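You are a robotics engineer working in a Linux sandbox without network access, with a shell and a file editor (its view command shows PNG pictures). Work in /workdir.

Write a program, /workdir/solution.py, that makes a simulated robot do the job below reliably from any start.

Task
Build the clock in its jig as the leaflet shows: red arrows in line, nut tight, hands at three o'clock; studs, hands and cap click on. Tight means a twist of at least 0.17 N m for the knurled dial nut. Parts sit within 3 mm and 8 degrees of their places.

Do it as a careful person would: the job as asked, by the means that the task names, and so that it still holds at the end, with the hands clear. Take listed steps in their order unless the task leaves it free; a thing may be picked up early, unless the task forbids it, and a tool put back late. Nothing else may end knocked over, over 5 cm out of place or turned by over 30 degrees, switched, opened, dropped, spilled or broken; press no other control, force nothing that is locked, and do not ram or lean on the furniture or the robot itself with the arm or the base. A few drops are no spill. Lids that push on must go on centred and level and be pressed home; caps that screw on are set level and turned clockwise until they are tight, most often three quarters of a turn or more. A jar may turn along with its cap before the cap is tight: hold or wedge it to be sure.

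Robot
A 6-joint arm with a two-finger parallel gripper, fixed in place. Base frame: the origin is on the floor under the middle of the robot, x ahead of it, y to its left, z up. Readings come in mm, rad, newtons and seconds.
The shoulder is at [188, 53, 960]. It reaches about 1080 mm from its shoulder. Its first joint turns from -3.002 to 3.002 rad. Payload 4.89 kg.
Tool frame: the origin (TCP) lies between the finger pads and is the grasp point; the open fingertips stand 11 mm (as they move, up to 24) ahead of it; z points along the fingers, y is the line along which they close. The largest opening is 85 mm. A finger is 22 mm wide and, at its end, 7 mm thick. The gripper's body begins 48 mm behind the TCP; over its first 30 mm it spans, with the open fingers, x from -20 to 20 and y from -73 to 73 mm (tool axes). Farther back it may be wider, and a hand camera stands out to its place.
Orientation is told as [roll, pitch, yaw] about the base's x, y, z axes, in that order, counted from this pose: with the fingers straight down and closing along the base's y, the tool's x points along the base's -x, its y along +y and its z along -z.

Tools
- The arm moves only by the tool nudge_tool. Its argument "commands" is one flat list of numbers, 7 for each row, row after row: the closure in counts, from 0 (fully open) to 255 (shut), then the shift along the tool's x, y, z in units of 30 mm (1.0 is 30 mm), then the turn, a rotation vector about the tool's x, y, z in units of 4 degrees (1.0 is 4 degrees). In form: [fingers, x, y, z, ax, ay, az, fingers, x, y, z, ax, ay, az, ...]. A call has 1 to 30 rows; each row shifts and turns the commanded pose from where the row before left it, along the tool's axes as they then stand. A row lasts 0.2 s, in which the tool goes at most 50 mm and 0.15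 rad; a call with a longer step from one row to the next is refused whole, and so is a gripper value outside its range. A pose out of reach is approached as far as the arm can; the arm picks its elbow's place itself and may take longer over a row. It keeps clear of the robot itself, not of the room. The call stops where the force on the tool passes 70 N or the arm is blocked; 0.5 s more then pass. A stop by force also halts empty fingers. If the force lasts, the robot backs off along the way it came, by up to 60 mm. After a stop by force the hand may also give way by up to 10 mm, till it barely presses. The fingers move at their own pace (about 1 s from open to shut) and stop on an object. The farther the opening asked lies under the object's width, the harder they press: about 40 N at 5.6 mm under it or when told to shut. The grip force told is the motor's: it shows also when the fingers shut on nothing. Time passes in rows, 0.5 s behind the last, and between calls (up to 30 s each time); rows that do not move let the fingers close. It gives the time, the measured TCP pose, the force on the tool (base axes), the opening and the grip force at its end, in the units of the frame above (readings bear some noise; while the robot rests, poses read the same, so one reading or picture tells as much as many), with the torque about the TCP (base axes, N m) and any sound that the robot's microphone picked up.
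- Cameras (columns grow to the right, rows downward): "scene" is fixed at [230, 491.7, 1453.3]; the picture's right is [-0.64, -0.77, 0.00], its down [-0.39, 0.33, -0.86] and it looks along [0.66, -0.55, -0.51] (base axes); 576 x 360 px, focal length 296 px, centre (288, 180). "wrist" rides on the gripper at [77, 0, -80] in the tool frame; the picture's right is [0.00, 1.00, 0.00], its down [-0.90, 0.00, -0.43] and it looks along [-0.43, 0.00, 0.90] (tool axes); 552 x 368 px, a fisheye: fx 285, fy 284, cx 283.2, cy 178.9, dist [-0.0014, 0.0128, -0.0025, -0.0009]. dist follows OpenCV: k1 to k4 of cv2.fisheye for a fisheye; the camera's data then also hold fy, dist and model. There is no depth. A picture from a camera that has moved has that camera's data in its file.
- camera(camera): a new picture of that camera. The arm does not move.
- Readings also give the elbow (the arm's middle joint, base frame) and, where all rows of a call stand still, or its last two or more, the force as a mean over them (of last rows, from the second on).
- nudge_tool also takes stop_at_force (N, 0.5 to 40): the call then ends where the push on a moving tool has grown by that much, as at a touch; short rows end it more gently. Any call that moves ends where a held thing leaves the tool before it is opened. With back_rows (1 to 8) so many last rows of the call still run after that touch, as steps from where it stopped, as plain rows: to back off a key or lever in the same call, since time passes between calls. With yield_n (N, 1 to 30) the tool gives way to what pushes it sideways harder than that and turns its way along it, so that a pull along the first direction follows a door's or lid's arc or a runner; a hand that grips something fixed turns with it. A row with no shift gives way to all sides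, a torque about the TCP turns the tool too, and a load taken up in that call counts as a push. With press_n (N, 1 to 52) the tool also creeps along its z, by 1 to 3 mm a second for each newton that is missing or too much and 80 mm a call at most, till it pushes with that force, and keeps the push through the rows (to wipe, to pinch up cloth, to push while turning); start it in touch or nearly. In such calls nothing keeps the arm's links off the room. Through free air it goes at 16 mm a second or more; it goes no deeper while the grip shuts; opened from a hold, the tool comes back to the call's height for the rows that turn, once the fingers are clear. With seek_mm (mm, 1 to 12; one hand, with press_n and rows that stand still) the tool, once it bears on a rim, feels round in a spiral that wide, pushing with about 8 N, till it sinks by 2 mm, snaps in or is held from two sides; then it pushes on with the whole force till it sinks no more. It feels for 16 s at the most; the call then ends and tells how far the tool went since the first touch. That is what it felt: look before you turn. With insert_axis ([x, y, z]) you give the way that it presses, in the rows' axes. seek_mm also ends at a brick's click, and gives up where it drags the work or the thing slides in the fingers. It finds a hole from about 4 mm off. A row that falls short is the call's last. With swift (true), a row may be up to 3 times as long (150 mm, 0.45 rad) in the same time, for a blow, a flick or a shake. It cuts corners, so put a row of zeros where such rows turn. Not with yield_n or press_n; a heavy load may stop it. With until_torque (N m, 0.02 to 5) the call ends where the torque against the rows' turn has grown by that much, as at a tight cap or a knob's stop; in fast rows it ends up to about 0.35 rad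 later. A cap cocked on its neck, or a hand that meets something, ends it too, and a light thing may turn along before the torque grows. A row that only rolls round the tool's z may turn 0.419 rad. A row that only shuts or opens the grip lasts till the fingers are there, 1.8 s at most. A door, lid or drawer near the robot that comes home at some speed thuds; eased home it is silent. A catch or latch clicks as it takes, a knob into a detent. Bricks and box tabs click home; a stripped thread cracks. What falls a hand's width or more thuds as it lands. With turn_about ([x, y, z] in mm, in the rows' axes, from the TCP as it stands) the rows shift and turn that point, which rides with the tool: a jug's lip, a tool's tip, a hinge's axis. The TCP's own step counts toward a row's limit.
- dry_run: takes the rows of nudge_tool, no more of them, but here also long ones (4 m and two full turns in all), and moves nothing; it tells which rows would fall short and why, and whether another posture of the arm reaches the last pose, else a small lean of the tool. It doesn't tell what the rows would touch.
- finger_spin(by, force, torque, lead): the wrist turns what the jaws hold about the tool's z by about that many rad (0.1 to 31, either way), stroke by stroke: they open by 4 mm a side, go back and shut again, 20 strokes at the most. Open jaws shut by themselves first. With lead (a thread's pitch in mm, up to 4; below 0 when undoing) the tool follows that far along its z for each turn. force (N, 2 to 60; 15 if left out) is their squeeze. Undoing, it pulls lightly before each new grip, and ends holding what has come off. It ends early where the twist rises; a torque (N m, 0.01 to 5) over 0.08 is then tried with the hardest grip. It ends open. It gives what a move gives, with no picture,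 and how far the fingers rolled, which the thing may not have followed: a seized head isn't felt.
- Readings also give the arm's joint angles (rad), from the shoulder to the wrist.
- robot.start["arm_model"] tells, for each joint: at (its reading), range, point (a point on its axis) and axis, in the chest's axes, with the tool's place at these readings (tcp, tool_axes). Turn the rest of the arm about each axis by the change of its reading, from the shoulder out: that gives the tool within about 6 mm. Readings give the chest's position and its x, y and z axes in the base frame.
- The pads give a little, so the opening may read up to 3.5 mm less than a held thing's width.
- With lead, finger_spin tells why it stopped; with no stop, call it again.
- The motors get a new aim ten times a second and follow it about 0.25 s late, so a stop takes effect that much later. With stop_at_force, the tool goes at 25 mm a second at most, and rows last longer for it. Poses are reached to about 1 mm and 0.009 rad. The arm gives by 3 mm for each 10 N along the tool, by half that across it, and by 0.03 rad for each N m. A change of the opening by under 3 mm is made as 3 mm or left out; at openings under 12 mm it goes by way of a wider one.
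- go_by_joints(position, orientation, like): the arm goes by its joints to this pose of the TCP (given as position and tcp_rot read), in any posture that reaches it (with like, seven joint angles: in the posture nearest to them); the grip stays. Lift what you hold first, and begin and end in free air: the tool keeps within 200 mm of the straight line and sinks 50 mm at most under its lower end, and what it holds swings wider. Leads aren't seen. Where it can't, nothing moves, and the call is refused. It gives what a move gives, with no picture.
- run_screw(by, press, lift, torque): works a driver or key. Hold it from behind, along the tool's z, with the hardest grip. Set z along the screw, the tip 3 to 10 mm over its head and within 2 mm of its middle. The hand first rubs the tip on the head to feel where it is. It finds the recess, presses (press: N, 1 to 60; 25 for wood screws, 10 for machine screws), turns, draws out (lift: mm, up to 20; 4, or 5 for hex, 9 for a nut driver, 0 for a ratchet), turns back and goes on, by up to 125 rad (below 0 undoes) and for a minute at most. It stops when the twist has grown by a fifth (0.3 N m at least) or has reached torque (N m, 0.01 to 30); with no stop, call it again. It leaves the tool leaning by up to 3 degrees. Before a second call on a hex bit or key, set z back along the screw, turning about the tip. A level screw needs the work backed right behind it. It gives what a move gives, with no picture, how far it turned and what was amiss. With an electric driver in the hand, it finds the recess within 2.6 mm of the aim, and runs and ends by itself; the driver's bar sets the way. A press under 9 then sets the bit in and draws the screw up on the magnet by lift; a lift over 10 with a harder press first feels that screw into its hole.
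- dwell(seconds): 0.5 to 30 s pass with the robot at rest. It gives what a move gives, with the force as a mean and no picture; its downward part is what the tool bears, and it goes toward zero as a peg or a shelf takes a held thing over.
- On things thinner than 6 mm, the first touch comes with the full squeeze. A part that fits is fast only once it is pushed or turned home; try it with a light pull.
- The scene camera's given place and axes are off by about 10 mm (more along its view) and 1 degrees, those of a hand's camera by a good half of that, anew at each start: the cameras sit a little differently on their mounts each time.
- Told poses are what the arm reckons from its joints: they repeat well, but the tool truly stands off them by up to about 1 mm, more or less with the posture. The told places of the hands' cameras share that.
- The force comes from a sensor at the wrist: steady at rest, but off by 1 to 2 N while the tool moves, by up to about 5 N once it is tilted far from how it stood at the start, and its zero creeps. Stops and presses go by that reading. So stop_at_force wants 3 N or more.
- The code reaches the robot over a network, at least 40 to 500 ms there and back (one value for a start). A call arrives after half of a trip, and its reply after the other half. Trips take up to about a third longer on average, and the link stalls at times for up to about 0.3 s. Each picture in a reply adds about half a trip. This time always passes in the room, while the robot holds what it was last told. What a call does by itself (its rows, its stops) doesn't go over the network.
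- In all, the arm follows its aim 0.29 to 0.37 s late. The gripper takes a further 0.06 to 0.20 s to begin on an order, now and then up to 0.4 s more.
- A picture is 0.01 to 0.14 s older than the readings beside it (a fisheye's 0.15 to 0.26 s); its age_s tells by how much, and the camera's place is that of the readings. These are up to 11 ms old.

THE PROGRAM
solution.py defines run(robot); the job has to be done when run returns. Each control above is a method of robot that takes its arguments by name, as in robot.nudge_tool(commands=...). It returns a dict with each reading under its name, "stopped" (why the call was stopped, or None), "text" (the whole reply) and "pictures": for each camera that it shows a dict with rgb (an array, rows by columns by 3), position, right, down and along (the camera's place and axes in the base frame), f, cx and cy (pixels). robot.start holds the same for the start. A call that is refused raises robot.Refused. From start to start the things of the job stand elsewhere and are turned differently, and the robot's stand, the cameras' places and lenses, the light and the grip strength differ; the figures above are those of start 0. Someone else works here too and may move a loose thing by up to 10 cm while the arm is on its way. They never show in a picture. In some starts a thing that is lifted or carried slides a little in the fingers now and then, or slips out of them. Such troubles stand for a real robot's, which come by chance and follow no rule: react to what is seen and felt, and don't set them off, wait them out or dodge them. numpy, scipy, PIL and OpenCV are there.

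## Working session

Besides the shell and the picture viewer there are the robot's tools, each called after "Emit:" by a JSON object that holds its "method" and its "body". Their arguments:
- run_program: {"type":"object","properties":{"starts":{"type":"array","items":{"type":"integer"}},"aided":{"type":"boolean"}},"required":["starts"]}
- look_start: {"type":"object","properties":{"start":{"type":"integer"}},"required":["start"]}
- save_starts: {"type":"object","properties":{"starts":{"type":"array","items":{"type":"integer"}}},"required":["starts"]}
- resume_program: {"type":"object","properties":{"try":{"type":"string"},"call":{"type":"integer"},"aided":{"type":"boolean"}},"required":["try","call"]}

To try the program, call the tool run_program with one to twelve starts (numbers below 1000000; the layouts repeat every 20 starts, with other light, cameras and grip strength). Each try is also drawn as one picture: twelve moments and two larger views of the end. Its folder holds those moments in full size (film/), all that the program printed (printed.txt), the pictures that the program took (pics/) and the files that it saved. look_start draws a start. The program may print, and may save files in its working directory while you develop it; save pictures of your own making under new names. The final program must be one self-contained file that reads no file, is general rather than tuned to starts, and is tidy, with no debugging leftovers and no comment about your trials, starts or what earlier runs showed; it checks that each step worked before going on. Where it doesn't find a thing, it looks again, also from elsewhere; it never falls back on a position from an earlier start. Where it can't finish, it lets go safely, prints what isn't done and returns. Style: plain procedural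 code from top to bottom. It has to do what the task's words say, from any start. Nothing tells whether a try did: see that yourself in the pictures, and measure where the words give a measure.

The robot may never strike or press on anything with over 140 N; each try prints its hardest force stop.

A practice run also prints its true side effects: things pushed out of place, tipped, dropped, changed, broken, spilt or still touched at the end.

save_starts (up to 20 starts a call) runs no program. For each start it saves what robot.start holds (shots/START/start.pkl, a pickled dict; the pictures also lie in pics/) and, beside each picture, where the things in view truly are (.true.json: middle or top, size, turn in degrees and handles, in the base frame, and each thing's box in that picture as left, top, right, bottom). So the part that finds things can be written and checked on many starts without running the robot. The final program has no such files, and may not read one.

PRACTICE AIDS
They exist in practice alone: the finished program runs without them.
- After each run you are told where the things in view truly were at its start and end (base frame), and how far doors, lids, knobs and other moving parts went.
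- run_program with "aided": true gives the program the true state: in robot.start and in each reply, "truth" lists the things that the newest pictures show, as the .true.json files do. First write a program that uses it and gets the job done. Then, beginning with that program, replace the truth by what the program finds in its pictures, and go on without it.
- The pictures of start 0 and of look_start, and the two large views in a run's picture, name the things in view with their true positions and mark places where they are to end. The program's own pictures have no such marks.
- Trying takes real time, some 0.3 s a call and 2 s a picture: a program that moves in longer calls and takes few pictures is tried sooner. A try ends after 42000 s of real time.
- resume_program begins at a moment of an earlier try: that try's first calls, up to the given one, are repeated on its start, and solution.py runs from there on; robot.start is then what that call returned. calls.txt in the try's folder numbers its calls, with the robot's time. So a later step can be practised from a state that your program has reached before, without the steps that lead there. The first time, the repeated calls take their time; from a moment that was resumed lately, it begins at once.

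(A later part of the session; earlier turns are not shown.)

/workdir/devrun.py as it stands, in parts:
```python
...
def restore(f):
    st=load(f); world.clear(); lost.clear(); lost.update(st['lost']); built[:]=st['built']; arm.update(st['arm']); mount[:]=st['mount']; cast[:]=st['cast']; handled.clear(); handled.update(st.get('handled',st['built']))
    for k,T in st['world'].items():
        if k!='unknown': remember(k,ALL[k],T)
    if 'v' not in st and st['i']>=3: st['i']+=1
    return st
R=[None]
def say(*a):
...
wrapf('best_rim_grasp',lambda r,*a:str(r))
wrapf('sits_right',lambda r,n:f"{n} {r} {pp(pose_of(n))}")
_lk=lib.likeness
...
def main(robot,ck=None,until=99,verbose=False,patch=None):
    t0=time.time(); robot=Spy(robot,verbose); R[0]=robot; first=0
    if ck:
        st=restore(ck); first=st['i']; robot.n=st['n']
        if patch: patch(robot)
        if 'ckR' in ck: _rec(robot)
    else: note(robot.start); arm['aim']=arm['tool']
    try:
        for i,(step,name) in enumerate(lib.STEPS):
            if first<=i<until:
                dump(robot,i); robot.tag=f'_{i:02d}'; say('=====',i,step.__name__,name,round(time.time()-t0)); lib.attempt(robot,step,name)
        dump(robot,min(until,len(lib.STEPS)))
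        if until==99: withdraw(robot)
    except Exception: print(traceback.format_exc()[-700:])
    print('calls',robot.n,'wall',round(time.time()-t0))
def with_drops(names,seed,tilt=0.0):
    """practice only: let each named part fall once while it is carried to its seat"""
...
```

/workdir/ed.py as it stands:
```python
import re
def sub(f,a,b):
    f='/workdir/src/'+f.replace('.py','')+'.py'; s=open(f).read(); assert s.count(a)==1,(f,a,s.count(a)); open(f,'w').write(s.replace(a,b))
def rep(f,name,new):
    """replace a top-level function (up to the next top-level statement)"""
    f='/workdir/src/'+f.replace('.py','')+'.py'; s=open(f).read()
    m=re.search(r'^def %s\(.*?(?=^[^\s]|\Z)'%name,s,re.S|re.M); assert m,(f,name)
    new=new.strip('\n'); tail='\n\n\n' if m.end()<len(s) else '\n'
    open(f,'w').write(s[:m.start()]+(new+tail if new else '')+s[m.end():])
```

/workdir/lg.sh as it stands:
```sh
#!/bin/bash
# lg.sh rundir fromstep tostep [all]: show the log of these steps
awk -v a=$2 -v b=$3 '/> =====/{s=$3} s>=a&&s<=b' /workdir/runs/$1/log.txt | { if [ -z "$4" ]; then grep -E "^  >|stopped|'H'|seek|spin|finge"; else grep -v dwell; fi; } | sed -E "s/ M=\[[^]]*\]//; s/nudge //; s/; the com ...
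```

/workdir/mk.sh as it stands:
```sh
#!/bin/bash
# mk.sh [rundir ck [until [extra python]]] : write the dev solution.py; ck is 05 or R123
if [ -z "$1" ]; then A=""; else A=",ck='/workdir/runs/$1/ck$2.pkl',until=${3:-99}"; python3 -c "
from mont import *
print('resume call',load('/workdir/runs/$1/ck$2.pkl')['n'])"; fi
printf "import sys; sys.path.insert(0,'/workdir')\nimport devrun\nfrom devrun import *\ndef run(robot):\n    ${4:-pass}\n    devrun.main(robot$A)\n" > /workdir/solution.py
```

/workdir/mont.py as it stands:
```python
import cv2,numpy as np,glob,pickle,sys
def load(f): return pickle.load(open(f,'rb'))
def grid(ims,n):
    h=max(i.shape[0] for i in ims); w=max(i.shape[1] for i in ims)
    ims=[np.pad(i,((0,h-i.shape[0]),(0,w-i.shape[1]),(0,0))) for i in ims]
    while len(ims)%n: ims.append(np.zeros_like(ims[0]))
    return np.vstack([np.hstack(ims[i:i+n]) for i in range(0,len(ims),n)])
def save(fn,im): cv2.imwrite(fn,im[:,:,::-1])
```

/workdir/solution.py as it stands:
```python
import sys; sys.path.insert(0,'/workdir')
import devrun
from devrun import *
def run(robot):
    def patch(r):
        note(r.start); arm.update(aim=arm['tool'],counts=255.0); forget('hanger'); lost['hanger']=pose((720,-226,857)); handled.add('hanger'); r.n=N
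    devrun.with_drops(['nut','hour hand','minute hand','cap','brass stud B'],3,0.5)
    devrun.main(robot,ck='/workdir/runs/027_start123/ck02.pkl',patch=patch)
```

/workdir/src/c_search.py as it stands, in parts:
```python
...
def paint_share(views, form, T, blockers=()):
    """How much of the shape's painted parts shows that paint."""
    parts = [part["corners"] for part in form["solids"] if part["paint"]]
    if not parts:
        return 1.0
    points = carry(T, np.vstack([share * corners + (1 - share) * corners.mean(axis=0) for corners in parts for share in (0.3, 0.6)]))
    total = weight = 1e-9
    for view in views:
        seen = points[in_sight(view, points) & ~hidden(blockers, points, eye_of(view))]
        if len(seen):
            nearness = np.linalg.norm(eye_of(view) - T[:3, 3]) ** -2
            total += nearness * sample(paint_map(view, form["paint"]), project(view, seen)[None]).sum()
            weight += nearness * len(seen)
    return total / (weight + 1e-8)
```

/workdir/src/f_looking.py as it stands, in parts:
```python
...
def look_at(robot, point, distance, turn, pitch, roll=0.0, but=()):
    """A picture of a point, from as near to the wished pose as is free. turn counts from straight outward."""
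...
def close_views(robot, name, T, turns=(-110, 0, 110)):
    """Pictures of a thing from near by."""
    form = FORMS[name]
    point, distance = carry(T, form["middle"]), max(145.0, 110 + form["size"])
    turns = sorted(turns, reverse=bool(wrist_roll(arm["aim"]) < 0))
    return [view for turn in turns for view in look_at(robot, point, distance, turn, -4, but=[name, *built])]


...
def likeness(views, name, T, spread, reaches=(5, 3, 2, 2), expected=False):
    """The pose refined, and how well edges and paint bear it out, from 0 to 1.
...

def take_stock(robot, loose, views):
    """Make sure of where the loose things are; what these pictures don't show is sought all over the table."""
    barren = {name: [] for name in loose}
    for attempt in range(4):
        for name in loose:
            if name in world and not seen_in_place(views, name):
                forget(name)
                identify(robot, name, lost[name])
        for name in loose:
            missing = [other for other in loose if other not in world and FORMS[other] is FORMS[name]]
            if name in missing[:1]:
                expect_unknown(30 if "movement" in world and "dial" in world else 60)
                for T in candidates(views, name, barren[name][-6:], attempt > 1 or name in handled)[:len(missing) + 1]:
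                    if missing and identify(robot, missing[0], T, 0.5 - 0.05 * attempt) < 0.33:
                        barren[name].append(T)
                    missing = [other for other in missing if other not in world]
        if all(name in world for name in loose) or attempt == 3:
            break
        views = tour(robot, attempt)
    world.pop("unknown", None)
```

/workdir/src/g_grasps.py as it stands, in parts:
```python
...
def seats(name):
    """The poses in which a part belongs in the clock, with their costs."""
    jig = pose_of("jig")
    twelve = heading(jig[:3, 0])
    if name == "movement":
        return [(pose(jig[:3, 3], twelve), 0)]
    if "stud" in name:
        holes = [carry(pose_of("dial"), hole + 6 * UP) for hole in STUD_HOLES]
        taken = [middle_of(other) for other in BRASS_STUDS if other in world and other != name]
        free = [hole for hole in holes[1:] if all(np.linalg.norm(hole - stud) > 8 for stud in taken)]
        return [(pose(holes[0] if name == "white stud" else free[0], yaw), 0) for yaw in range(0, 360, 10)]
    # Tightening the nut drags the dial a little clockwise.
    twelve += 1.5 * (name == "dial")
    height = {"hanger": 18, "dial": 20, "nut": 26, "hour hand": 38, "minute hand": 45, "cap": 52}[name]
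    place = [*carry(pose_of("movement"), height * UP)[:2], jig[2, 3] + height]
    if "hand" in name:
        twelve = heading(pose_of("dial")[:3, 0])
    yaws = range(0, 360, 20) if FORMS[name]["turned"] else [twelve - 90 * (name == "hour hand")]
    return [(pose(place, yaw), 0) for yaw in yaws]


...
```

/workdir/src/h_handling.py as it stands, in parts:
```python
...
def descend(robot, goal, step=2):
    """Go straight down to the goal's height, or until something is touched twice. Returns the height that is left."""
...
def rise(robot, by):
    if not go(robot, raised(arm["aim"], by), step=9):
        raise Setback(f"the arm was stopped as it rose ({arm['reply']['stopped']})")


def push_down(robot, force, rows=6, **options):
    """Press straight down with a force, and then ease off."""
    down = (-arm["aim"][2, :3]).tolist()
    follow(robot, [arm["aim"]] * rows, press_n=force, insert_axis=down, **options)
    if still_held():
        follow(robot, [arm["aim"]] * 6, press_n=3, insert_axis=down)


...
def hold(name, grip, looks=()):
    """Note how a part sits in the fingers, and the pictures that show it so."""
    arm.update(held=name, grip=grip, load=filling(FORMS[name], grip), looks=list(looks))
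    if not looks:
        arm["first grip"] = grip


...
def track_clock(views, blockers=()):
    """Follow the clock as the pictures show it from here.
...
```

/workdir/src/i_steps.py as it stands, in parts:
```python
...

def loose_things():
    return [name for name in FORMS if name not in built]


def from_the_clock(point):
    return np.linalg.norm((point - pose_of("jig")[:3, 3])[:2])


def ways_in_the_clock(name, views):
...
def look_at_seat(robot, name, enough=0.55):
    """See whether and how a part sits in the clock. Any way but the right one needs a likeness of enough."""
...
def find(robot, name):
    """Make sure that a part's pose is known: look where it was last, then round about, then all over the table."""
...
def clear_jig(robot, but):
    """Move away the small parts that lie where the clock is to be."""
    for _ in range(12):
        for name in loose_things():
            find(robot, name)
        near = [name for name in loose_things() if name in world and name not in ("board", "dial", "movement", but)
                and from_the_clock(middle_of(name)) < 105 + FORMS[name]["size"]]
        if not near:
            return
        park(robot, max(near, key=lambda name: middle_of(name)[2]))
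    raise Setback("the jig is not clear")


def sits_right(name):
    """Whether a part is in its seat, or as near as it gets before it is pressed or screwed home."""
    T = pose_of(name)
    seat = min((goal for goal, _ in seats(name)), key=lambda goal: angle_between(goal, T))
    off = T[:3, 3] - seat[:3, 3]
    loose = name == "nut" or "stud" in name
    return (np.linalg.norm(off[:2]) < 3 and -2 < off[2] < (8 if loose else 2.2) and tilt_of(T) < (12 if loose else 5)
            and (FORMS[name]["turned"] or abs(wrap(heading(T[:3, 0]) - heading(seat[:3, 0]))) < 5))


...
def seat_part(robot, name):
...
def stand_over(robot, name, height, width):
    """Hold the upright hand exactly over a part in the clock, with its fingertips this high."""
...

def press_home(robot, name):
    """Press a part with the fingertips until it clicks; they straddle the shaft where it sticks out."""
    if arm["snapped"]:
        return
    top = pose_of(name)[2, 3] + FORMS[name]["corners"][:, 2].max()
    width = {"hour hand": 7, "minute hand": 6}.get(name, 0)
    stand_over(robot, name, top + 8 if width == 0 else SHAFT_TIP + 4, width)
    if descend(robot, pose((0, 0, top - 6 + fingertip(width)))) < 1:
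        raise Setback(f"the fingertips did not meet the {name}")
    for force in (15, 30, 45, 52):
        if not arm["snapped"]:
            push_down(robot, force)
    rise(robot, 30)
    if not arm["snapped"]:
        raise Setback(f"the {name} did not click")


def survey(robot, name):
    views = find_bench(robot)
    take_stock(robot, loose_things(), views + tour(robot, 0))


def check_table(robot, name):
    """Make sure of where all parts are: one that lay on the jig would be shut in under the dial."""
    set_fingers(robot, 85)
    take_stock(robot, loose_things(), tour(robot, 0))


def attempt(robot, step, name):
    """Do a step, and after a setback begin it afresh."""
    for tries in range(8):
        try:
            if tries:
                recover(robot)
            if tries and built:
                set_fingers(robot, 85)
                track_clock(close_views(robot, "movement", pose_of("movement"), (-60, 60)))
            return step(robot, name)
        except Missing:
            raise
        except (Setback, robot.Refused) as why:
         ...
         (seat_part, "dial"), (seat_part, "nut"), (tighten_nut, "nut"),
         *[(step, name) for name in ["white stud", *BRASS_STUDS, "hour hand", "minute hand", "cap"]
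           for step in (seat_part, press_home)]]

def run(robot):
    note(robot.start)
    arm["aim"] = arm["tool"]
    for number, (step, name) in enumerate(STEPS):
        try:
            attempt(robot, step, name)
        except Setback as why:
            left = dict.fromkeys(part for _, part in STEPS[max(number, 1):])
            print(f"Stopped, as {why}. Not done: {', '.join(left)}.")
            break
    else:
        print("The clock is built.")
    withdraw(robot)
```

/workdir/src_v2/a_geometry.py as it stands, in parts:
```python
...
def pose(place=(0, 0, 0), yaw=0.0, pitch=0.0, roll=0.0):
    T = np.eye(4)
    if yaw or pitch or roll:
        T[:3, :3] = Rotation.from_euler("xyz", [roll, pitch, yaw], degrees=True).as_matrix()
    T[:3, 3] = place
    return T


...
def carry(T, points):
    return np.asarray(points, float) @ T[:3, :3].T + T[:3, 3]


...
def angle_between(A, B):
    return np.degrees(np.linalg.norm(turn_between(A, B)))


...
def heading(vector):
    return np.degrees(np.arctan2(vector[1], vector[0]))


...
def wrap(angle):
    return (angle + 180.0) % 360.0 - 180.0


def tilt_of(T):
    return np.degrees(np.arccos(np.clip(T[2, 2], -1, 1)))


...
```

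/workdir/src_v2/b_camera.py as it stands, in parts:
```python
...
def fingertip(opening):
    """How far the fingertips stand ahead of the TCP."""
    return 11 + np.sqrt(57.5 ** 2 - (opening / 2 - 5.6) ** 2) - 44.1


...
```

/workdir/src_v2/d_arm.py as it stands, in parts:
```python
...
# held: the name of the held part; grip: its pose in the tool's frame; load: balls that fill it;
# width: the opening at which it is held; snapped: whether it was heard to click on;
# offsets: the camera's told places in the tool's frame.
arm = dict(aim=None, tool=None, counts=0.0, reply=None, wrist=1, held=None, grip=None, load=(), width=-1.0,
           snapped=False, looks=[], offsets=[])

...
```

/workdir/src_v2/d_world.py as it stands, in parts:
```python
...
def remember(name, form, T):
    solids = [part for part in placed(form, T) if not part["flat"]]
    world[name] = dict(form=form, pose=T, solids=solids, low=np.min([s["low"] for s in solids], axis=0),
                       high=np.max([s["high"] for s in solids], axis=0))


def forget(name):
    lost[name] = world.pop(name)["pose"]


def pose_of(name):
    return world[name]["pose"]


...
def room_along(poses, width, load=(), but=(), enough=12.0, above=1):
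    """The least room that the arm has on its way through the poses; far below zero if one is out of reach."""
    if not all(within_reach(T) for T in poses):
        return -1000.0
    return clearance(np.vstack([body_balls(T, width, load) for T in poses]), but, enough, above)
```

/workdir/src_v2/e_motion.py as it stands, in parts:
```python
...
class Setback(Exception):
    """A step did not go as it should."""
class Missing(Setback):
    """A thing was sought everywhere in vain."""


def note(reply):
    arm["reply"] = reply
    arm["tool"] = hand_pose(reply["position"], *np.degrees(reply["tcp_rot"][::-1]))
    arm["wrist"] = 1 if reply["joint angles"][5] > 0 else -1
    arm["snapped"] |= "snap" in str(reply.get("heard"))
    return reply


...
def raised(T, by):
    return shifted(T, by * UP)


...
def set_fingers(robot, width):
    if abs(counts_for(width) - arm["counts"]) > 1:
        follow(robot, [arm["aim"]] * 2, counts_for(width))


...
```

```bash
cd /workdir && sed -i 's/r.n=N/r.n=268/' solution.py
```

```text
(no output)
```

Emit:
{"method": "resume_program", "body": {"try": "runs/027_start123", "call": 268, "aided": true}}

```text
start 123: the program ran to its end; ended at 2858 s after 1105 calls; force stops 0; side effects: none; picture: runs/028_start123/film.png
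truly, at the start (base frame, mm): clock movement middle [611.0, -612.0, 768.0], turned 122.0 degrees; clock hanger middle [846.0, -298.0, 745.0], turned -26.0 degrees; poured dial middle [750.0, 60.0, 771.0], turned -30.0 degrees; knurled dial nut middle [647.0, -378.0, 744.0], turned -80.0 degrees; twelve stud middle [823.0, -370.0, 747.0], turned 134.0 degrees; hour stud middle [601.0, -166.0, 747.0], turned -52.0 degrees; hour stud middle [691.0, -640.0, 747.0], turned -17.0 degrees; short hour hand middle [815.0, -507.0, 759.0], turned -81.0 degrees; long minute hand middle [835.0, -581.0, 759.0], turned -81.0 degrees; centre cap middle [579.0, -376.0, 746.0], turned 46.0 degrees
truly, at the end (base frame, mm): poured dial middle [710.0, -200.0, 771.0], turned -91.0 degrees; knurled dial nut middle [710.0, -200.0, 778.0], turned 89.0 degrees; twelve stud middle [780.0, -201.0, 777.0], turned 58.0 degrees; hour stud middle [640.0, -199.0, 777.0], turned 86.0 degrees; hour stud middle [709.0, -270.0, 777.0], turned -151.0 degrees; hour stud middle [711.0, -130.0, 777.0], turned -145.0 degrees; short hour hand middle [710.0, -219.0, 789.0], turned -91.0 degrees; long minute hand middle [737.0, -201.0, 796.0], turned -92.0 degrees; centre cap middle [710.0, -200.0, 805.0], turned -76.0 degrees; clock leaflet middle [1026.0, -296.0, 873.0], turned -86.0 degrees; dial rest middle [750.0, 60.0, 754.0], turned -55.0 degrees; clock parts board middle [806.0, -515.0, 753.0], turned -81.0 degrees
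nut: dropped for practice
brass stud B: dropped for practice
hour hand: dropped for practice
minute hand: dropped for practice
cap: dropped for practice
calls 1373 wall 1683
```

```bash
cd /workdir && ./lg.sh 028_start123 2 20 | grep -E "DROP|recognise|look_at_seat|park|seek|=====.*seat|best_grasp" | cut -c1-150 | grep -vE "q=0\.[0-2]"
```

```text
 > ===== 2 seat_part hanger 0
 > look_at_seat hanger none
 > recognise hanger q=0.50 [714.5 -227.99 760.59] [-86.8 8.3 178.8]
 > recognise hanger q=0.38 [711.25 -207.92 743.33] [179.2 -12.9 -89.4]
 > recognise hanger q=0.37 [707.06 -169.99 755.01] [-86.2 4. -1.1]
 > recognise hanger q=0.67 [702.45 -249.24 759.41] [90.9 -0.7 -30.1]
 > best_grasp hanger room -1000.0 
 > best_grasp hanger room 0.5 cost 9.2 exact False tool [0. 45. -120.1]
 > recognise hanger q=0.76 [540.34 -537.36 744.6] [1.5 -23.5 25.6]
 > park hanger
 > best_grasp hanger room 4.0 cost 0.4 exact True tool [1.4 -1.5 26.2]
 > look_at_seat hanger [710.81 -199.15 766.18] [0.1 -0.6 0.1]
 > ===== 4 seat_part dial 221
 > look_at_seat dial [709.44 -198.89 767.26] [0. 0. 1.1]
 > ===== 5 seat_part nut 264
 > best_grasp nut room 4.0 cost 0.0 exact True tool [0. -0. -120.]
 > DROP nut [670. -359.57 828.25] [15.4 -51.5 -1.2]
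 > recognise nut q=0.80 [669.52 -408.58 739.79] [-0. -0. 0.]
 > best_grasp nut room 4.0 cost 0.0 exact True tool [-0. -0. -40.]
 > look_at_seat nut [710.27 -199.24 773.59] [-3.2 -1.7 0.1]
 > best_grasp nut room -1000.0 
 > best_grasp nut room 4.0 cost 11.7 exact False tool [-0. -45. 117.2]
 > recognise nut q=0.70 [566.64 -502.36 751.78] [-180. 90. -115.4]
 > park nut
 > best_grasp nut room -1000.0 
 > best_grasp nut room 4.0 cost 4.0 exact False tool [0. -0. -115.4]
 > recognise nut q=0.80 [559.7 -522.08 739.56] [-0. 0. -0.]
 > park nut
 > best_grasp nut room 4.0 cost 0.0 exact True tool [-0. 0. -60.]
 > look_at_seat nut [709.9 -199.57 779.2] [-2.9 -0.4 0.]
 > look_at_seat nut [710.2 -200.04 773.45] [-3.5 -2.8 0.1]
 > ===== 7 seat_part white stud 663
 > best_grasp white stud room 1.8 cost 0.5 exact True tool [0. -11. -46.2]
 > look_at_seat white stud [779.21 -199.85 774.49] [-2. 0.4 -0.]
 > ===== 9 seat_part brass stud A 717
 > best_grasp brass stud A room -1000.0 
 > best_grasp brass stud A room 4.0 cost 0.8 exact False tool [0. -0. -106.8]
 > recognise brass stud A q=0.61 [555.04 -495.44 746.91] [0. 90. 30.7]
 > park brass stud A
 > best_grasp brass stud A room 1.6 cost 0.0 exact True tool [0. -8. -149.3]
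 > look_at_seat brass stud A [708.48 -268.9 774.56] [1.4 0.1 0.]
 > ===== 11 seat_part brass stud B 796
 > best_grasp brass stud B room -1000.0 
 > best_grasp brass stud B room 4.0 cost 1.6 exact False tool [0. -0. -6.7]
 > recognise brass stud B q=0.60 [563.41 -296.24 747.21] [180. 90. 89.9]
 > park brass stud B
 > best_grasp brass stud B room 4.0 cost 0.0 exact True tool [0. -8. 89.9]
 > DROP brass stud B [572.37 -302.73 820.14] [17.8 55.2 -96.1]
 > recognise brass stud B q=0.49 [573.91 -308.58 752.88] [-169.3 2. 0.2]
 > recognise brass stud B q=0.52 [627.46 -391.53 747.44] [180. 83.1 133.3]
 > recognise brass stud B q=0.49 [573.73 -308.55 752.55] [-169.3 1.5 0.2]
 > best_grasp brass stud B room -1000.0 
 > best_grasp brass stud B room 4.0 cost 2.7 exact False tool [0. -15. -81.8]
 > recognise brass stud B q=0.61 [569.91 -494.09 746.68] [-180. 90. 49.8]
 > park brass stud B
 > best_grasp brass stud B room 1.6 cost 0.0 exact True tool [0. -8. 49.8]
 > look_at_seat brass stud B [639.75 -198.68 774.25] [-0.4 -0.3 0.]
 > ===== 13 seat_part brass stud C 992
 > best_grasp brass stud C room -1000.0 
 > best_grasp brass stud C room 4.0 cost 0.8 exact False tool [0. -0. 43.]
 > recognise brass stud C q=0.61 [564.02 -498.12 746.63] [180. 89.9 29.8]
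 > park brass stud C
 > best_grasp brass stud C room 1.8 cost 0.5 exact True tool [0. -11.1 29.8]
 > look_at_seat brass stud C [710.35 -129.97 774.7] [-2. 0.3 -0.]
 > ===== 15 seat_part hour hand 1086
 > best_grasp hour hand room 4.0 cost 0.0 exact True tool [1.8 1.1 -81.]
 > DROP hour hand [709.5 -247.36 873.2] [-37.7 -36.8 -76.7]
 > look_at_seat hour hand none
 > recognise hour hand q=0.66 [702.48 -248.41 775.58] [-6. -14.5 -69.9]
 > best_grasp hour hand room 4.0 cost 0.8 exact True tool [-5.8 0.4 -71.4]
#1058 2187.8 {'press_n': 8, 'seek_mm': 2, 'rows': 2, 'H': 'snap'} p=[710.3, -202.9, 813.6] F=[-0.91, 3.96, 2.91] w=12.9/40.7 ['the tool went since the
 > look_at_seat hour hand [709.98 -200.06 784.79] [-0.9 0.3 -90.1]
 > ===== 17 seat_part minute hand 1214
 > best_grasp minute hand room 4.0 cost 0.8 exact True tool [-2.2 -14.1 9.2]
 > DROP minute hand [759.1 -392.07 822.06] [-1.3 0.4 4.]
 > recognise minute hand q=0.70 [771.71 -391.96 746.31] [-88.7 4.2 12.9]
 > best_grasp minute hand room -1000.0 
 > best_grasp minute hand room 4.0 cost 6.0 exact False tool [0. 30. -167.2]
 > recognise minute hand q=0.71 [582.64 -518.35 746.88] [-90.7 4.3 175.5]
 > park minute hand
 > best_grasp minute hand room -1000.0 
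 > best_grasp minute hand room 4.0 cost 6.4 exact False tool [0. 30. -4.4]
 > recognise minute hand q=0.79 [578.3 -546.12 746.94] [-175.6 -0. 153.7]
 > park minute hand
 > best_grasp minute hand room -1000.0 
 > best_grasp minute hand room 4.0 cost 9.8 exact False tool [0. -30. 153.7]
 > recognise minute hand q=0.83 [539.79 -583.78 746.82] [-180. 0.1 64.5]
 > park minute hand
 > best_grasp minute hand room -1000.0 
 > best_grasp minute hand room 4.0 cost 8.8 exact False tool [0. -45. 64.5]
 > recognise minute hand q=0.70 [525.47 -528.85 746.81] [-91.4 3.5 36.7]
 > park minute hand
 > best_grasp minute hand room -1000.0 
 > best_grasp minute hand room 4.0 cost 6.4 exact False tool [0. 30. -143.3]
 > recognise minute hand q=0.78 [583.96 -508.81 740.32] [0.9 6.4 -171.]
 > park minute hand
 > best_grasp minute hand room 4.0 cost 0.0 exact True tool [-0.9 -6.4 9.]
 > look_at_seat minute hand [710.69 -200.55 791.94] [-0.9 0.5 -1.5]
 > ===== 19 seat_part cap 1508
 > best_grasp cap room 4.0 cost 0.0 exact True tool [-0. 0. -20.]
 > DROP cap [692.29 -225.27 840.28] [-0.1 0. -0.3]
 > look_at_seat cap none
 > recognise cap q=0.80 [680.37 -248.28 784.89] [180. -0. 0.]
 > best_grasp cap room -1000.0 
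 > best_grasp cap room 4.0 cost 13.3 exact False tool [-0. -45. -41.]
 > recognise cap q=0.61 [610.38 -368.39 746.11] [180. 90. 110.7]
 > park cap
 > best_grasp cap room -1000.0 
 > best_grasp cap room 3.6 cost 4.1 exact False tool [0. -0. 110.7]
 > recognise cap q=0.78 [618.96 -404.74 739.27] [-0. 0. -0.]
 > park cap
 > best_grasp cap room 4.0 cost 0.0 exact True tool [-0. -0. -20.]
 > look_at_seat cap [710.29 -200.44 799.1] [-1.2 -0.8 0.]
```

```bash
cd /workdir && cat > p1.py <<'E'
from ed import *
sub('c_search','''    """How much of the shape's painted parts shows that paint."""
    parts = [part["corners"] for part in form["solids"] if part["paint"]]
    if not parts:
        return 1.0
''','''    """How much of the shape's painted parts shows that paint; a middling share if it has none."""
    parts = [part["corners"] for part in form["solids"] if part["paint"]]
    if not parts:
        return 0.4
''')
sub('g_grasps','''    place = [*carry(pose_of("movement"), height * UP)[:2], jig[2, 3] + height]
''','''    floor = pose_of("dial")[2, 3] - 20 if "dial" in built else jig[2, 3]
    place = [*carry(pose_of("movement"), height * UP)[:2], floor + height]
''')
rep('i_steps','sits_right','''def height_over_seat(name):
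    return pose_of(name)[2, 3] - seats(name)[0][0][2, 3]


def sits_right(name, degrees=5):
    """Whether a part is in its seat, or as near as it gets before it is pressed or screwed home."""
    T = pose_of(name)
    seat = min((goal for goal, _ in seats(name)), key=lambda goal: angle_between(goal, T))
    loose = name == "nut" or "stud" in name
    return (np.linalg.norm((T - seat)[:2, 3]) < 3 and -2 < height_over_seat(name) < (8 if loose else 2.5)
            and tilt_of(T) < (12 if loose else 5)
            and (FORMS[name]["turned"] or abs(wrap(heading(T[:3, 0]) - heading(seat[:3, 0]))) < degrees))
''')
rep('i_steps','press_home','''def press_home(robot, name):
    """Press a part with the fingertips until it clicks; they straddle the shaft where it sticks out."""
    top = pose_of(name)[2, 3] + FORMS[name]["corners"][:, 2].max()
    width = {"hour hand": 7, "minute hand": 6}.get(name, 0)
    stand_over(robot, name, top + 8 if width == 0 else SHAFT_TIP + 4, width)
    if descend(robot, pose((0, 0, top - 6 + fingertip(width)))) < 1:
        raise Setback(f"the fingertips did not meet the {name}")
    for force in (15, 30, 45, 52):
        if not arm["snapped"]:
            push_down(robot, force)
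    rise(robot, 30)


def click_on(robot, name):
    """Seat a part and see that it clicks. Without a click, it has to be seen right down after the hardest push."""
    if name in built:
        built.remove(name)
        if name in world:
            forget(name)
    seat_part(robot, name)
    if not arm["snapped"]:
        press_home(robot, name)
    if not arm["snapped"]:
        forget(name)
        built.remove(name)
        find(robot, name)
        if not sits_right(name) or height_over_seat(name) > 0.7:
            raise Setback(f"the {name} did not click")
        built.append(name)
    arm["snapped"] = False


def inspect(robot, name):
    """A last look at the clock."""
    set_fingers(robot, 85)
    views = close_views(robot, "dial", pose_of("dial"))
    track_clock(views)
    amiss = []
    for part in built[built.index("dial"):]:
        T, quality = likeness(views, part, pose_of(part), [1, 1, 1, 1, 1, 3], expected=True)
        remember(part, FORMS[part], T)
        if (quality < 0.25 and part != "nut") or not sits_right(part, 8):
            amiss.append(part)
    if amiss:
        raise Missing(f"it does not look right: {', '.join(amiss)}")
''')
sub('i_steps','''         *[(step, name) for name in ["white stud", *BRASS_STUDS, "hour hand", "minute hand", "cap"]
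           for step in (seat_part, press_home)]]''','''         *[(click_on, name) for name in ["white stud", *BRASS_STUDS, "hour hand", "minute hand", "cap"]], (inspect, "clock")]''')
E
python3 p1.py; sed -n '/^def seats/,/^def releases/p' src/g_grasps.py
```

```text
def seats(name):
    """The poses in which a part belongs in the clock, with their costs."""
    jig = pose_of("jig")
    twelve = heading(jig[:3, 0])
    if name == "movement":
        return [(pose(jig[:3, 3], twelve), 0)]
    if "stud" in name:
        holes = [carry(pose_of("dial"), hole + 6 * UP) for hole in STUD_HOLES]
        taken = [middle_of(other) for other in BRASS_STUDS if other in world and other != name]
        free = [hole for hole in holes[1:] if all(np.linalg.norm(hole - stud) > 8 for stud in taken)]
        return [(pose(holes[0] if name == "white stud" else free[0], yaw), 0) for yaw in range(0, 360, 10)]
    # Tightening the nut drags the dial a little clockwise.
    twelve += 1.5 * (name == "dial")
    height = {"hanger": 18, "dial": 20, "nut": 26, "hour hand": 38, "minute hand": 45, "cap": 52}[name]
    floor = pose_of("dial")[2, 3] - 20 if "dial" in built else jig[2, 3]
    place = [*carry(pose_of("movement"), height * UP)[:2], floor + height]
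    if "hand" in name:
        twelve = heading(pose_of("dial")[:3, 0])
    yaws = range(0, 360, 20) if FORMS[name]["turned"] else [twelve - 90 * (name == "hour hand")]
    return [(pose(place, yaw), 0) for yaw in yaws]


def releases(name):
```

```bash
cd /workdir && sed -i 's/Missing/DeadEnd/g' src/*.py && python3 - <<'E'
from ed import *
sub('e_motion','"""A thing was sought everywhere in vain."""','"""Trying again would not help."""')
sub('i_steps','''    note(robot.start)
    arm["aim"] = arm["tool"]
''','''    for store in (world, lost, built, handled):
        store.clear()
    arm.update(counts=0.0, held=None, grip=None, load=(), width=-1.0, snapped=False, offsets=[])
    note(robot.start)
    arm["aim"] = arm["tool"]
''')
s=open('/workdir/devrun.py').read()
s=s.replace("    if 'v' not in st and st['i']>=3: st['i']+=1\n","    if 'v' not in st and st['i']>=3: st['i']+=1\n    if st.get('v',1)<3 and st['i']>7: st['i']=7+(st['i']-7)//2\n").replace("v=2,","v=3,")
s+='''
def no_push_in_insert():
    _p=lib.push_down
    def f(robot,force,rows=6,**o):
        if sys._getframe(1).f_code.co_name=='insert': return
        return _p(robot,force,rows,**o)
    lib.push_down=f
'''
open('/workdir/devrun.py','w').write(s)
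E
./mk.sh 028_start123 15 99 "no_push_in_insert()"; cat solution.py; head -3 runs/028_start123/calls.txt; grep -c . runs/028_start123/calls.txt
```

```text
resume call 990
import sys; sys.path.insert(0,'/workdir')
import devrun
from devrun import *
def run(robot):
    no_push_in_insert()
    devrun.main(robot,ck='/workdir/runs/028_start123/ck15.pkl',until=99)
1 2.2 s nudge_tool
2 3.2 s dwell
3 3.3 s camera
1373
```

Emit:
{"method": "resume_program", "body": {"try": "runs/028_start123", "call": 990, "aided": true}}

```text
start 123: the program ran to its end; ended at 2273 s after 135 calls; force stops 1, the hardest at 88 N; side effects: none; picture: runs/029_start123/film.png
truly, at the start (base frame, mm): clock movement middle [611.0, -612.0, 768.0], turned 122.0 degrees; clock hanger middle [846.0, -298.0, 745.0], turned -26.0 degrees; poured dial middle [750.0, 60.0, 771.0], turned -30.0 degrees; knurled dial nut middle [647.0, -378.0, 744.0], turned -80.0 degrees; twelve stud middle [823.0, -370.0, 747.0], turned 134.0 degrees; hour stud middle [601.0, -166.0, 747.0], turned -52.0 degrees; hour stud middle [691.0, -640.0, 747.0], turned -17.0 degrees; short hour hand middle [815.0, -507.0, 759.0], turned -81.0 degrees; long minute hand middle [835.0, -581.0, 759.0], turned -81.0 degrees; centre cap middle [579.0, -376.0, 746.0], turned 46.0 degrees
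truly, at the end (base frame, mm): clock movement middle [711.0, -200.0, 776.0], turned -90.0 degrees; clock hanger middle [579.0, -527.0, 745.0], turned -84.0 degrees; poured dial middle [710.0, -200.0, 771.0], turned -88.0 degrees; knurled dial nut middle [541.0, -505.0, 745.0], turned -25.0 degrees; twelve stud middle [823.0, -370.0, 747.0], turned 134.0 degrees; hour stud middle [601.0, -166.0, 747.0], turned -52.0 degrees; hour stud middle [630.0, -394.0, 747.0], turned -137.0 degrees; short hour hand middle [711.0, -219.0, 789.0], turned -90.0 degrees; long minute hand middle [737.0, -202.0, 796.0], turned -94.0 degrees; centre cap middle [711.0, -200.0, 805.0], turned 44.0 degrees; dial rest middle [750.0, 60.0, 754.0], turned -55.0 degrees; clock leaflet middle [1026.0, -296.0, 873.0], turned -86.0 degrees; clock parts board middle [806.0, -515.0, 753.0], turned -81.0 degrees
2d}'; say('=====',i,step.__name__,name,round(time.time()-t0)); lib.attempt(robot,step,name)
                                                                                                   ~~~~~~~~~~~^^^^^^^^^^^^^^^^^
  File "/workdir/src/i_steps.py", line 303, in attempt
    return step(robot, name)
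  File "/workdir/src/i_steps.py", line 277, in inspect
    if (quality < 0.25 and part != "nut") or not sits_right(part, 8):
                                                 ~~~~~~~~~~^^^^^^^^^
  File "/workdir/devrun.py", line 23, in g
    r=f(*a,**k); say(name,fmt(r,*a,**k)); return r
                          ~~~^^^^^^^^^^
TypeError: <lambda>() takes 2 positional arguments but 3 were given

calls 1125 wall 182
```

```bash
cd /workdir && ./lg.sh 029_start123 11 20 | grep -vE "check_grip|track " | cut -c1-170
```

```text
 > ===== 11 click_on hour hand 0
 > sits_right hour hand False [812.06 -488.65 755.5] [1.8 1.1 -81.]
 > best_grasp hour hand room 4.0 cost 0.0 exact True tool [1.8 1.1 -81.]
 > sight_again hour hand q=0.69 moved [-0.01 -0.29 -0.02] 0.1 -> [812.05 -488.94 755.48] [1.8 1.1 -81.1]
 > descend left -0.7
 > hover err [-0.21 0.68 -0.] 0.2 tool [0.1 0.6 -91.6]
 > descend left 1.0
 > look_at_seat hour hand [710.34 -199.49 785.76] [0.4 1. -90.7]
 > sits_right hour hand True [710.34 -199.49 785.76] [0.4 1. -90.7]
#1027 2116.4 {saf: 5, 'rows': 13} p=[711.2, -199.6, 817.1] F=[-0.7, 0.4, 0.3] w=7.3/0.3 ['stops so far: 1, the hardest at 88 N', "stopped in row 13: FORCE"]
#1028 2117.8 {saf: 5, 'rows': 6} p=[711.1, -199.7, 817.1] F=[-0.5, -0.2, 0.7] w=7.3/0.0 ['stops so far: 1, the hardest at 88 N', "stopped in row 4: FORCE"]
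 > descend left 6.0
#1029 2119.8 {'press_n': 15, 'rows': 6, 'H': 'snap'} p=[711.0, -199.2, 815.8] F=[-2.94, 0.31, 12.53] w=7.3/0.2 ['heard: snap', 'stops so far: 1, the hardest at 88 N']
 > ===== 12 click_on minute hand 60
 > sits_right minute hand False [808.5 -585.45 755.57] [-2.1 0.9 8.6]
 > best_grasp minute hand room 4.0 cost 0.8 exact True tool [-2.2 -14.1 9.2]
 > sight_again minute hand q=0.72 moved [0.34 0.27 0.02] 0.1 -> [808.84 -585.18 755.6] [-2.1 0.9 8.7]
 > descend left 0.2
 > hover err [0.31 -0.27 0.17] 0.3 tool [-0.1 -15. -3.4]
 > descend left 1.7
 > look_at_seat minute hand [709.51 -200.4 793.3] [-0.1 4.8 -3.4]
 > sits_right minute hand True [709.51 -200.4 793.3] [-0.1 4.8 -3.4]
#1069 2183.9 {saf: 5, 'rows': 10} p=[709.5, -200.6, 824.3] F=[-0.1, 0.1, 0.1] w=6.3/0.1 ['stops so far: 1, the hardest at 88 N', "stopped in row 10: FORCE"]
#1070 2185.4 {saf: 5, 'rows': 6} p=[709.5, -200.6, 824.3] F=[-0.2, 0.3, 0.5] w=6.3/0.0 ['stops so far: 1, the hardest at 88 N', "stopped in row 5: FORCE"]
 > descend left 5.6
#1071 2187.4 {'press_n': 15, 'rows': 6, 'H': 'snap'} p=[709.7, -200.6, 822.7] F=[-4.0, 2.26, 12.7] w=6.3/0.1 ['heard: snap', 'stops so far: 1, the hardest at 88 N']
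 > ===== 13 click_on cap 118
 > sits_right cap False [579.55 -376.15 739.33] [-0. 0. -0.]
 > best_grasp cap room 4.0 cost 0.0 exact True tool [-0. 0. -20.]
 > sight_again cap q=0.80 moved [-0.01 -0.01 -0.03] 0.0 -> [579.54 -376.16 739.29] [-0. -0. 0.]
 > descend left 0.1
 > hover err [0.07 -0.46 -0.12] 0.6 tool [-0. 0. -20.]
#1096 2220.7 {saf: 5, 'rows': 11} p=[710.4, -200.7, 826.4] F=[-0.4, 0.8, -0.6] w=12.9/40.6 ['stops so far: 1, the hardest at 88 N', "stopped in row 11: FORCE"]
 > descend left 1.8
 > look_at_seat cap [710.32 -200.55 800.21] [-0.6 -0.4 0.]
 > sits_right cap True [710.32 -200.55 800.21] [-0.6 -0.4 0.]
#1111 2246.8 {saf: 5, 'rows': 9} p=[710.7, -200.1, 835.5] F=[-0.7, 0.4, 0.5] w=0.0/31.4 ['stops so far: 1, the hardest at 88 N', "stopped in row 9: FORCE"]
#1112 2248.2 {saf: 5, 'rows': 7} p=[710.8, -200.0, 835.5] F=[-0.9, 0.1, 0.2] w=0.0/30.9 ['stops so far: 1, the hardest at 88 N', "stopped in row 5: FORCE"]
 > descend left 6.4
#1113 2250.2 {'press_n': 15, 'rows': 6, 'H': 'snap'} p=[710.9, -200.0, 833.7] F=[-1.64, 2.26, 12.73] w=0.0/30.8 ['heard: snap', 'stops so far: 1, the hardest at 88 N']
 > ===== 14 inspect clock 170
```

```bash
cd /workdir && sed -i "s/wrapf('sits_right',lambda r,n:/wrapf('sits_right',lambda r,n,*a:/" devrun.py && grep -n "stops so far" runs/029_start123/log.txt | head -2 | cut -c1-200; cat build.py; sed -n 1,141p src/a_geometry.py; python3 - <<'E'
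import re,glob
s=''.join(open(f).read() for f in sorted(glob.glob('/workdir/src/*.py')))
for n in re.findall(r'^def (\w+)',s,re.M)+re.findall(r'^([A-Z_]+)\b',s,re.M):
    if len(re.findall(r'\b'+n+r'\b',s))<2: print('unused',n)
print(max(len(l) for l in s.split('\n')), sum(len(l)>130 for l in s.split('\n')))
E
```

```text
4:#991 2055.2 nudge {'rows': 2} p=[462.2, -51.2, 742.6] F=[-0.29, 0.42, -1.5] M=[-0.04, -0.09, -0.02] w=22.8/0.0 ['stops so far: 1, the hardest at 88 N']
5:#992 2060.8 nudge {'rows': 24} p=[811.8, -489.7, 816.8] F=[-0.4, 0.43, -0.72] M=[-0.14, -0.14, -0.02] w=22.8/0.1 ['stops so far: 1, the hardest at 88 N']
"""concatenate src into the single file"""
import glob,sys
head='''"""Builds the clock in its jig: movement, hanger, dial, nut, studs, hands and cap.

The wrist camera finds each part by matching its edges to a model of its shape. The arm's moves are
checked against what has been seen, parts are seated by feel, and each step is checked before the next.
"""

'''
body=head+'\n\n'.join(open(f).read().strip('\n')+'\n' for f in sorted(glob.glob('/workdir/src/[a-z]_*.py')))
open(sys.argv[1] if len(sys.argv)>1 else '/workdir/solution.py','w').write(body)
from functools import lru_cache
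from itertools import product

import cv2
import numpy as np
from scipy.spatial.transform import Rotation

# ---------------------------------------------------------------- poses
# A pose is a 4 x 4 matrix. Lengths are in mm, angles in degrees.

UP = np.array([0.0, 0.0, 1.0])


def pose(place=(0, 0, 0), yaw=0.0, pitch=0.0, roll=0.0):
    T = np.eye(4)
    if yaw or pitch or roll:
        T[:3, :3] = Rotation.from_euler("xyz", [roll, pitch, yaw], degrees=True).as_matrix()
    T[:3, 3] = place
    return T


def inverse(T):
    return np.linalg.inv(T)


def carry(T, points):
    return np.asarray(points, float) @ T[:3, :3].T + T[:3, 3]


def shifted(T, by):
    return pose(by) @ T


def stepped(T, step):
    """T moved by three shifts and three turns (rad) along the base axes, about its own origin."""
    out = T.copy()
    out[:3, :3] = cv2.Rodrigues(np.array(step[3:6], float))[0] @ T[:3, :3]
    out[:3, 3] += step[:3]
    return out


def turned_about(point, axis, angle):
    """The motion that turns things about an axis through a point."""
    return stepped(pose(point), np.r_[0, 0, 0, np.radians(angle) * np.asarray(axis)]) @ pose(-np.asarray(point))


def turn_between(A, B):
    """The rotation vector (rad, base axes) that leads from A to B."""
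    return Rotation.from_matrix(B[:3, :3] @ A[:3, :3].T).as_rotvec()


def angle_between(A, B):
    return np.degrees(np.linalg.norm(turn_between(A, B)))


def gap(A, B):
    return np.linalg.norm(A[:3, 3] - B[:3, 3])


def heading(vector):
    return np.degrees(np.arctan2(vector[1], vector[0]))


def toward(yaw):
    return np.array([np.cos(np.radians(yaw)), np.sin(np.radians(yaw)), 0.0])


def wrap(angle):
    return (angle + 180.0) % 360.0 - 180.0


def tilt_of(T):
    return np.degrees(np.arccos(np.clip(T[2, 2], -1, 1)))


def unit(vectors):
    return vectors / (np.linalg.norm(vectors, axis=-1, keepdims=True) + 1e-12)


FINGERS_DOWN = pose(pitch=180)


def hand_pose(place, yaw=0.0, pitch=0.0, roll=0.0):
    """A tool pose. At yaw 0 the camera is on the robot's side; pitch below 0 points the fingers ahead."""
    return pose(place, yaw, pitch, roll) @ FINGERS_DOWN


def told_angles(T):
    """A tool pose's roll, pitch and yaw (rad), as the robot tells them."""
    return Rotation.from_matrix((T @ FINGERS_DOWN)[:3, :3]).as_euler("xyz").tolist()


# ---------------------------------------------------------------- shapes
# A shape is a set of convex solids. It is matched to pictures by its edges.


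def solid(outline, low, high, weight=1.0, smooth=False, top=None, paint=0.0, frame=None):
    """An upright prism on an anticlockwise outline. Without height it is a flat mark.

    weight tells how plainly its edges show, paint whether it has the shape's colour (1) or not (-1).
    """
    outline = np.array(outline, float)
    top = outline if top is None else np.array(top, float)
    n = len(outline)
    flat = high == low
    corners = np.vstack([np.c_[outline, np.full(n, low)], np.c_[top, np.full(n, high + 0.01 * flat)]])
    if frame is not None:
        corners = carry(frame, corners)
    i = np.arange(n)
    j = (i + 1) % n
    sides = unit(np.cross(corners[j] - corners[i], corners[i + n] - corners[i]))
    lid = UP if frame is None else frame[:3, 2]
    normals = np.vstack([sides, -lid, lid])
    offsets = np.sum(normals * corners[np.r_[i, 0, n]], axis=1)
    crease = 1.0 if flat else 0.4
    edges = [np.c_[i + n, j + n, i, np.full(n, n + 1), np.full(n, crease)]]
    if not flat:
        edges.append(np.c_[i, j, i, np.full(n, n), np.full(n, crease)])
        edges.append(np.c_[i, i + n, (i - 1) % n, i, np.full(n, 0.0 if smooth else crease)])
    return dict(corners=corners, normals=normals, offsets=offsets, edges=np.vstack(edges),
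                low=corners.min(axis=0), high=corners.max(axis=0), weight=weight, flat=flat, paint=paint)


def circle(radius, x=0.0, y=0.0):
    angles = np.linspace(0, 2 * np.pi, 72 if radius > 30 else 24, endpoint=False)
    return np.c_[x + radius * np.cos(angles), y + radius * np.sin(angles)]


def disc(radius, low, high, x=0.0, y=0.0, top_radius=None, **options):
    top = None if top_radius is None else circle(top_radius, x, y)
    return solid(circle(radius, x, y), low, high, smooth=True, top=top, **options)


def box(x0, x1, y0, y1, low, high, **options):
    return solid([(x0, y0), (x1, y0), (x1, y1), (x0, y1)], low, high, **options)


def arrow(base, tip, half_width, level, **options):
    return solid([(base, -half_width), (tip, 0), (base, half_width)], level, level, **options)


unused run
133 5
```

```bash
cd /workdir && cat > p1.py <<'E'
from ed import *
sub('a_geometry',"weight tells how plainly its edges show, paint whether it has the shape's colour (1) or not (-1).","weight tells how plainly its edges show, paint whether it has the shape's colour.")
sub('a_geometry',"top=None, paint=0.0,","top=None, paint=False,")
import re,glob
for f in glob.glob('/workdir/src/*.py'):
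    s=open(f).read(); open(f,'w').write(re.sub(r'paint=1\b','paint=True',s))
sub('d_arm','''# width: the opening at which it is held; snapped: whether it was heard to click on;
# offsets: the camera's told places in the tool's frame.
arm = dict(aim=None, tool=None, counts=0.0, reply=None, wrist=1, held=None, grip=None, load=(), width=-1.0,
           snapped=False, looks=[], offsets=[])''','''# looks: the pictures that show it so; first_grip: its pose before them; width: the opening at which it is held;
# snapped: whether it was heard to click on; offsets: the camera's told places in the tool's frame.
arm = dict(aim=None, tool=None, counts=0.0, reply=None, wrist=1, held=None, grip=None, load=(), looks=[],
           first_grip=None, width=-1.0, snapped=False, offsets=[])''')
s=open('/workdir/src/h_handling.py').read(); open('/workdir/src/h_handling.py','w').write(s.replace('"first grip"','"first_grip"'))
sub('f_looking','''def take_stock(robot, loose, views):
    """Make sure of where the loose things are; what these pictures don't show is sought all over the table."""
    barren''','''def loose_things():
    return [name for name in FORMS if name not in built]


def take_stock(robot, wanted, views):
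    """Make sure of where the loose things are; wanted ones that these pictures don't show are sought all over the table."""
    loose = loose_things()
    barren''')
sub('f_looking','if all(name in world for name in loose) or attempt == 3:','if all(name in world for name in wanted) or attempt == 3:')
sub('i_steps','''def loose_things():
    return [name for name in FORMS if name not in built]


''','')
rep('i_steps','find','''def seek(robot, name):
    """Look for a thing where it was last, then round about, then all over the table."""
    near_clock = name in lost and from_the_clock(lost[name][:3, 3]) < 100 and name != "board"
    if near_clock:
        look_at_seat(robot, name)
    if name not in world:
        set_fingers(robot, 85)
        place = lost.get(name, pose_of("jig"))[:3, 3] * [1, 1, 0] + TABLE * UP
        take_stock(robot, [name], [view for turn in (-60, 60) for view in look_at(robot, place, 250, turn, 5, but=FORMS)])
    if name not in world and near_clock:
        look_at_seat(robot, name, 0.35)
    if name not in world:
        lost.pop(name, None)


def find(robot, name):
    if name not in world:
        seek(robot, name)
    if name not in world:
        raise DeadEnd(f"the {name} is not to be seen")
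''')
sub('i_steps','''        for name in loose_things():
            find(robot, name)
''','''        for name in loose_things():
            if name in lost and name not in world and name != but:
                seek(robot, name)
''')
E
python3 p1.py && awk 'length>128{print FILENAME": "FNR": "$0}' src/*.py; sed -n '/^def seek/,/^def clear_jig/p;/^def clear_jig/,/^def height_over/p' src/i_steps.py | tail -22
```

```text
src/c_search.py: 81:         total[window] += np.dstack([(xx - yy) / strength, 2 * xy / strength, paint, np.ones_like(paint)]) * weight[window][..., None]
src/c_search.py: 133:     points = carry(T, np.vstack([share * corners + (1 - share) * corners.mean(axis=0) for corners in parts for share in (0.3, 0.6)]))
src/d_world.py: 78:     sides = [np.linspace(a, b, int((b - a) / step) + 2) for a, b in zip(form["corners"].min(axis=0), form["corners"].max(axis=0))]
src/g_grasps.py: 50:     points = carry(T, [(17, 0, -6.5), (23, 0, -6.5), (30, 0, -13), (38, 0, -6.5)] if T[2, 2] > 0 else [(24, 0, 0.5), (30, 0, 0.5)])
src/g_grasps.py: 69:         spins = [(heading(T[:3, 2]) + skew, lying * (0.8 * bool(skew % 90) + 0.3 * bool(skew % 180))) for skew in range(0, 360, 15)]
src/i_steps.py: 207:     return max(poses, key=lambda T: room_along([T, raised(T, 10), raised(T, 30)], width, but=[name, "movement", "dial"], enough=6))
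    pick(robot, name, grasp)
    put_down(robot)
    set_fingers(robot, 85)
    identify(robot, name, lost[name])


def clear_jig(robot, but):
def clear_jig(robot, but):
    """Move away the small parts that lie where the clock is to be."""
    for _ in range(12):
        for name in loose_things():
            if name in lost and name not in world and name != but:
                seek(robot, name)
        near = [name for name in loose_things() if name in world and name not in ("board", "dial", "movement", but)
                and from_the_clock(middle_of(name)) < 105 + FORMS[name]["size"]]
        if not near:
            return
        park(robot, max(near, key=lambda name: middle_of(name)[2]))
    raise Setback("the jig is not clear")


def height_over_seat(name):
```

```bash
cd /workdir && cat > p1.py <<'E'
from ed import *
rep('i_steps','seek','''def seek(robot, name):
    """Look for a thing round about its last place, and then all over the table."""
    set_fingers(robot, 85)
    place = lost.get(name, pose_of("jig"))[:3, 3] * [1, 1, 0] + TABLE * UP
    take_stock(robot, [name], [view for turn in (-60, 60) for view in look_at(robot, place, 250, turn, 5, but=FORMS)])
    if name not in world:
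        lost.pop(name, None)
''')
rep('i_steps','find','''def find(robot, name):
    """Make sure that the pose of the part whose turn it is is known."""
    near_clock = name in lost and from_the_clock(lost[name][:3, 3]) < 100
    if name not in world and near_clock:
        look_at_seat(robot, name)
    if name not in world:
        seek(robot, name)
    if name not in world and near_clock:
        look_at_seat(robot, name, 0.35)
    if name not in world:
        raise DeadEnd(f"the {name} is not to be seen")
''')
sub('i_steps','"""Make sure that the pose of the part whose turn it is is known."""','"""Make sure of where the part is that comes next."""')
sub('c_search','''        total[window] += np.dstack([(xx - yy) / strength, 2 * xy / strength, paint, np.ones_like(paint)]) * weight[window][..., None]
''','''        layers = np.dstack([(xx - yy) / strength, 2 * xy / strength, paint, np.ones_like(paint)])
        total[window] += layers * weight[window][..., None]
''')
sub('c_search','''    points = carry(T, np.vstack([share * corners + (1 - share) * corners.mean(axis=0) for corners in parts for share in (0.3, 0.6)]))
''','''    inner = [share * corners + (1 - share) * corners.mean(axis=0) for corners in parts for share in (0.3, 0.6)]
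    points = carry(T, np.vstack(inner))
''')
sub('d_world','''    sides = [np.linspace(a, b, int((b - a) / step) + 2) for a, b in zip(form["corners"].min(axis=0), form["corners"].max(axis=0))]
''','''    low, high = form["corners"].min(axis=0), form["corners"].max(axis=0)
    sides = [np.linspace(a, b, int((b - a) / step) + 2) for a, b in zip(low, high)]
''')
sub('g_grasps','''    points = carry(T, [(17, 0, -6.5), (23, 0, -6.5), (30, 0, -13), (38, 0, -6.5)] if T[2, 2] > 0 else [(24, 0, 0.5), (30, 0, 0.5)])
''','''    upright, upturned = [(17, 0, -6.5), (23, 0, -6.5), (30, 0, -13), (38, 0, -6.5)], [(24, 0, 0.5), (30, 0, 0.5)]
    points = carry(T, upright if T[2, 2] > 0 else upturned)
''')
sub('g_grasps','''        spins = [(heading(T[:3, 2]) + skew, lying * (0.8 * bool(skew % 90) + 0.3 * bool(skew % 180))) for skew in range(0, 360, 15)]
''','''        spins = [(heading(T[:3, 2]) + skew, lying * (0.8 * bool(skew % 90) + 0.3 * bool(skew % 180)))
                 for skew in range(0, 360, 15)]
''')
sub('i_steps','''    return max(poses, key=lambda T: room_along([T, raised(T, 10), raised(T, 30)], width, but=[name, "movement", "dial"], enough=6))
''','''    touched = [name, "movement", "dial"]
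    return max(poses, key=lambda T: room_along([T, raised(T, 10), raised(T, 30)], width, but=touched, enough=6))
''')
sub('i_steps','''            left = dict.fromkeys(part for _, part in STEPS[max(number, 1):])
            print(f"Stopped, as {why}. Not done: {', '.join(left)}.")
''','''            left = [name] if step is inspect else dict.fromkeys(part for _, part in STEPS[max(number, 1):-1])
            print(f"Stopped: {why}. Not done: {', '.join(left)}.")
''')
sub('i_steps','''f"it does not look right: {', '.join(amiss)}"''','''f"these parts do not look right: {', '.join(amiss)}"''')
E
python3 p1.py && python3 build.py && python3 -c "import solution" && wc solution.py
```

```text
 1998 12323 92980 solution.py
```

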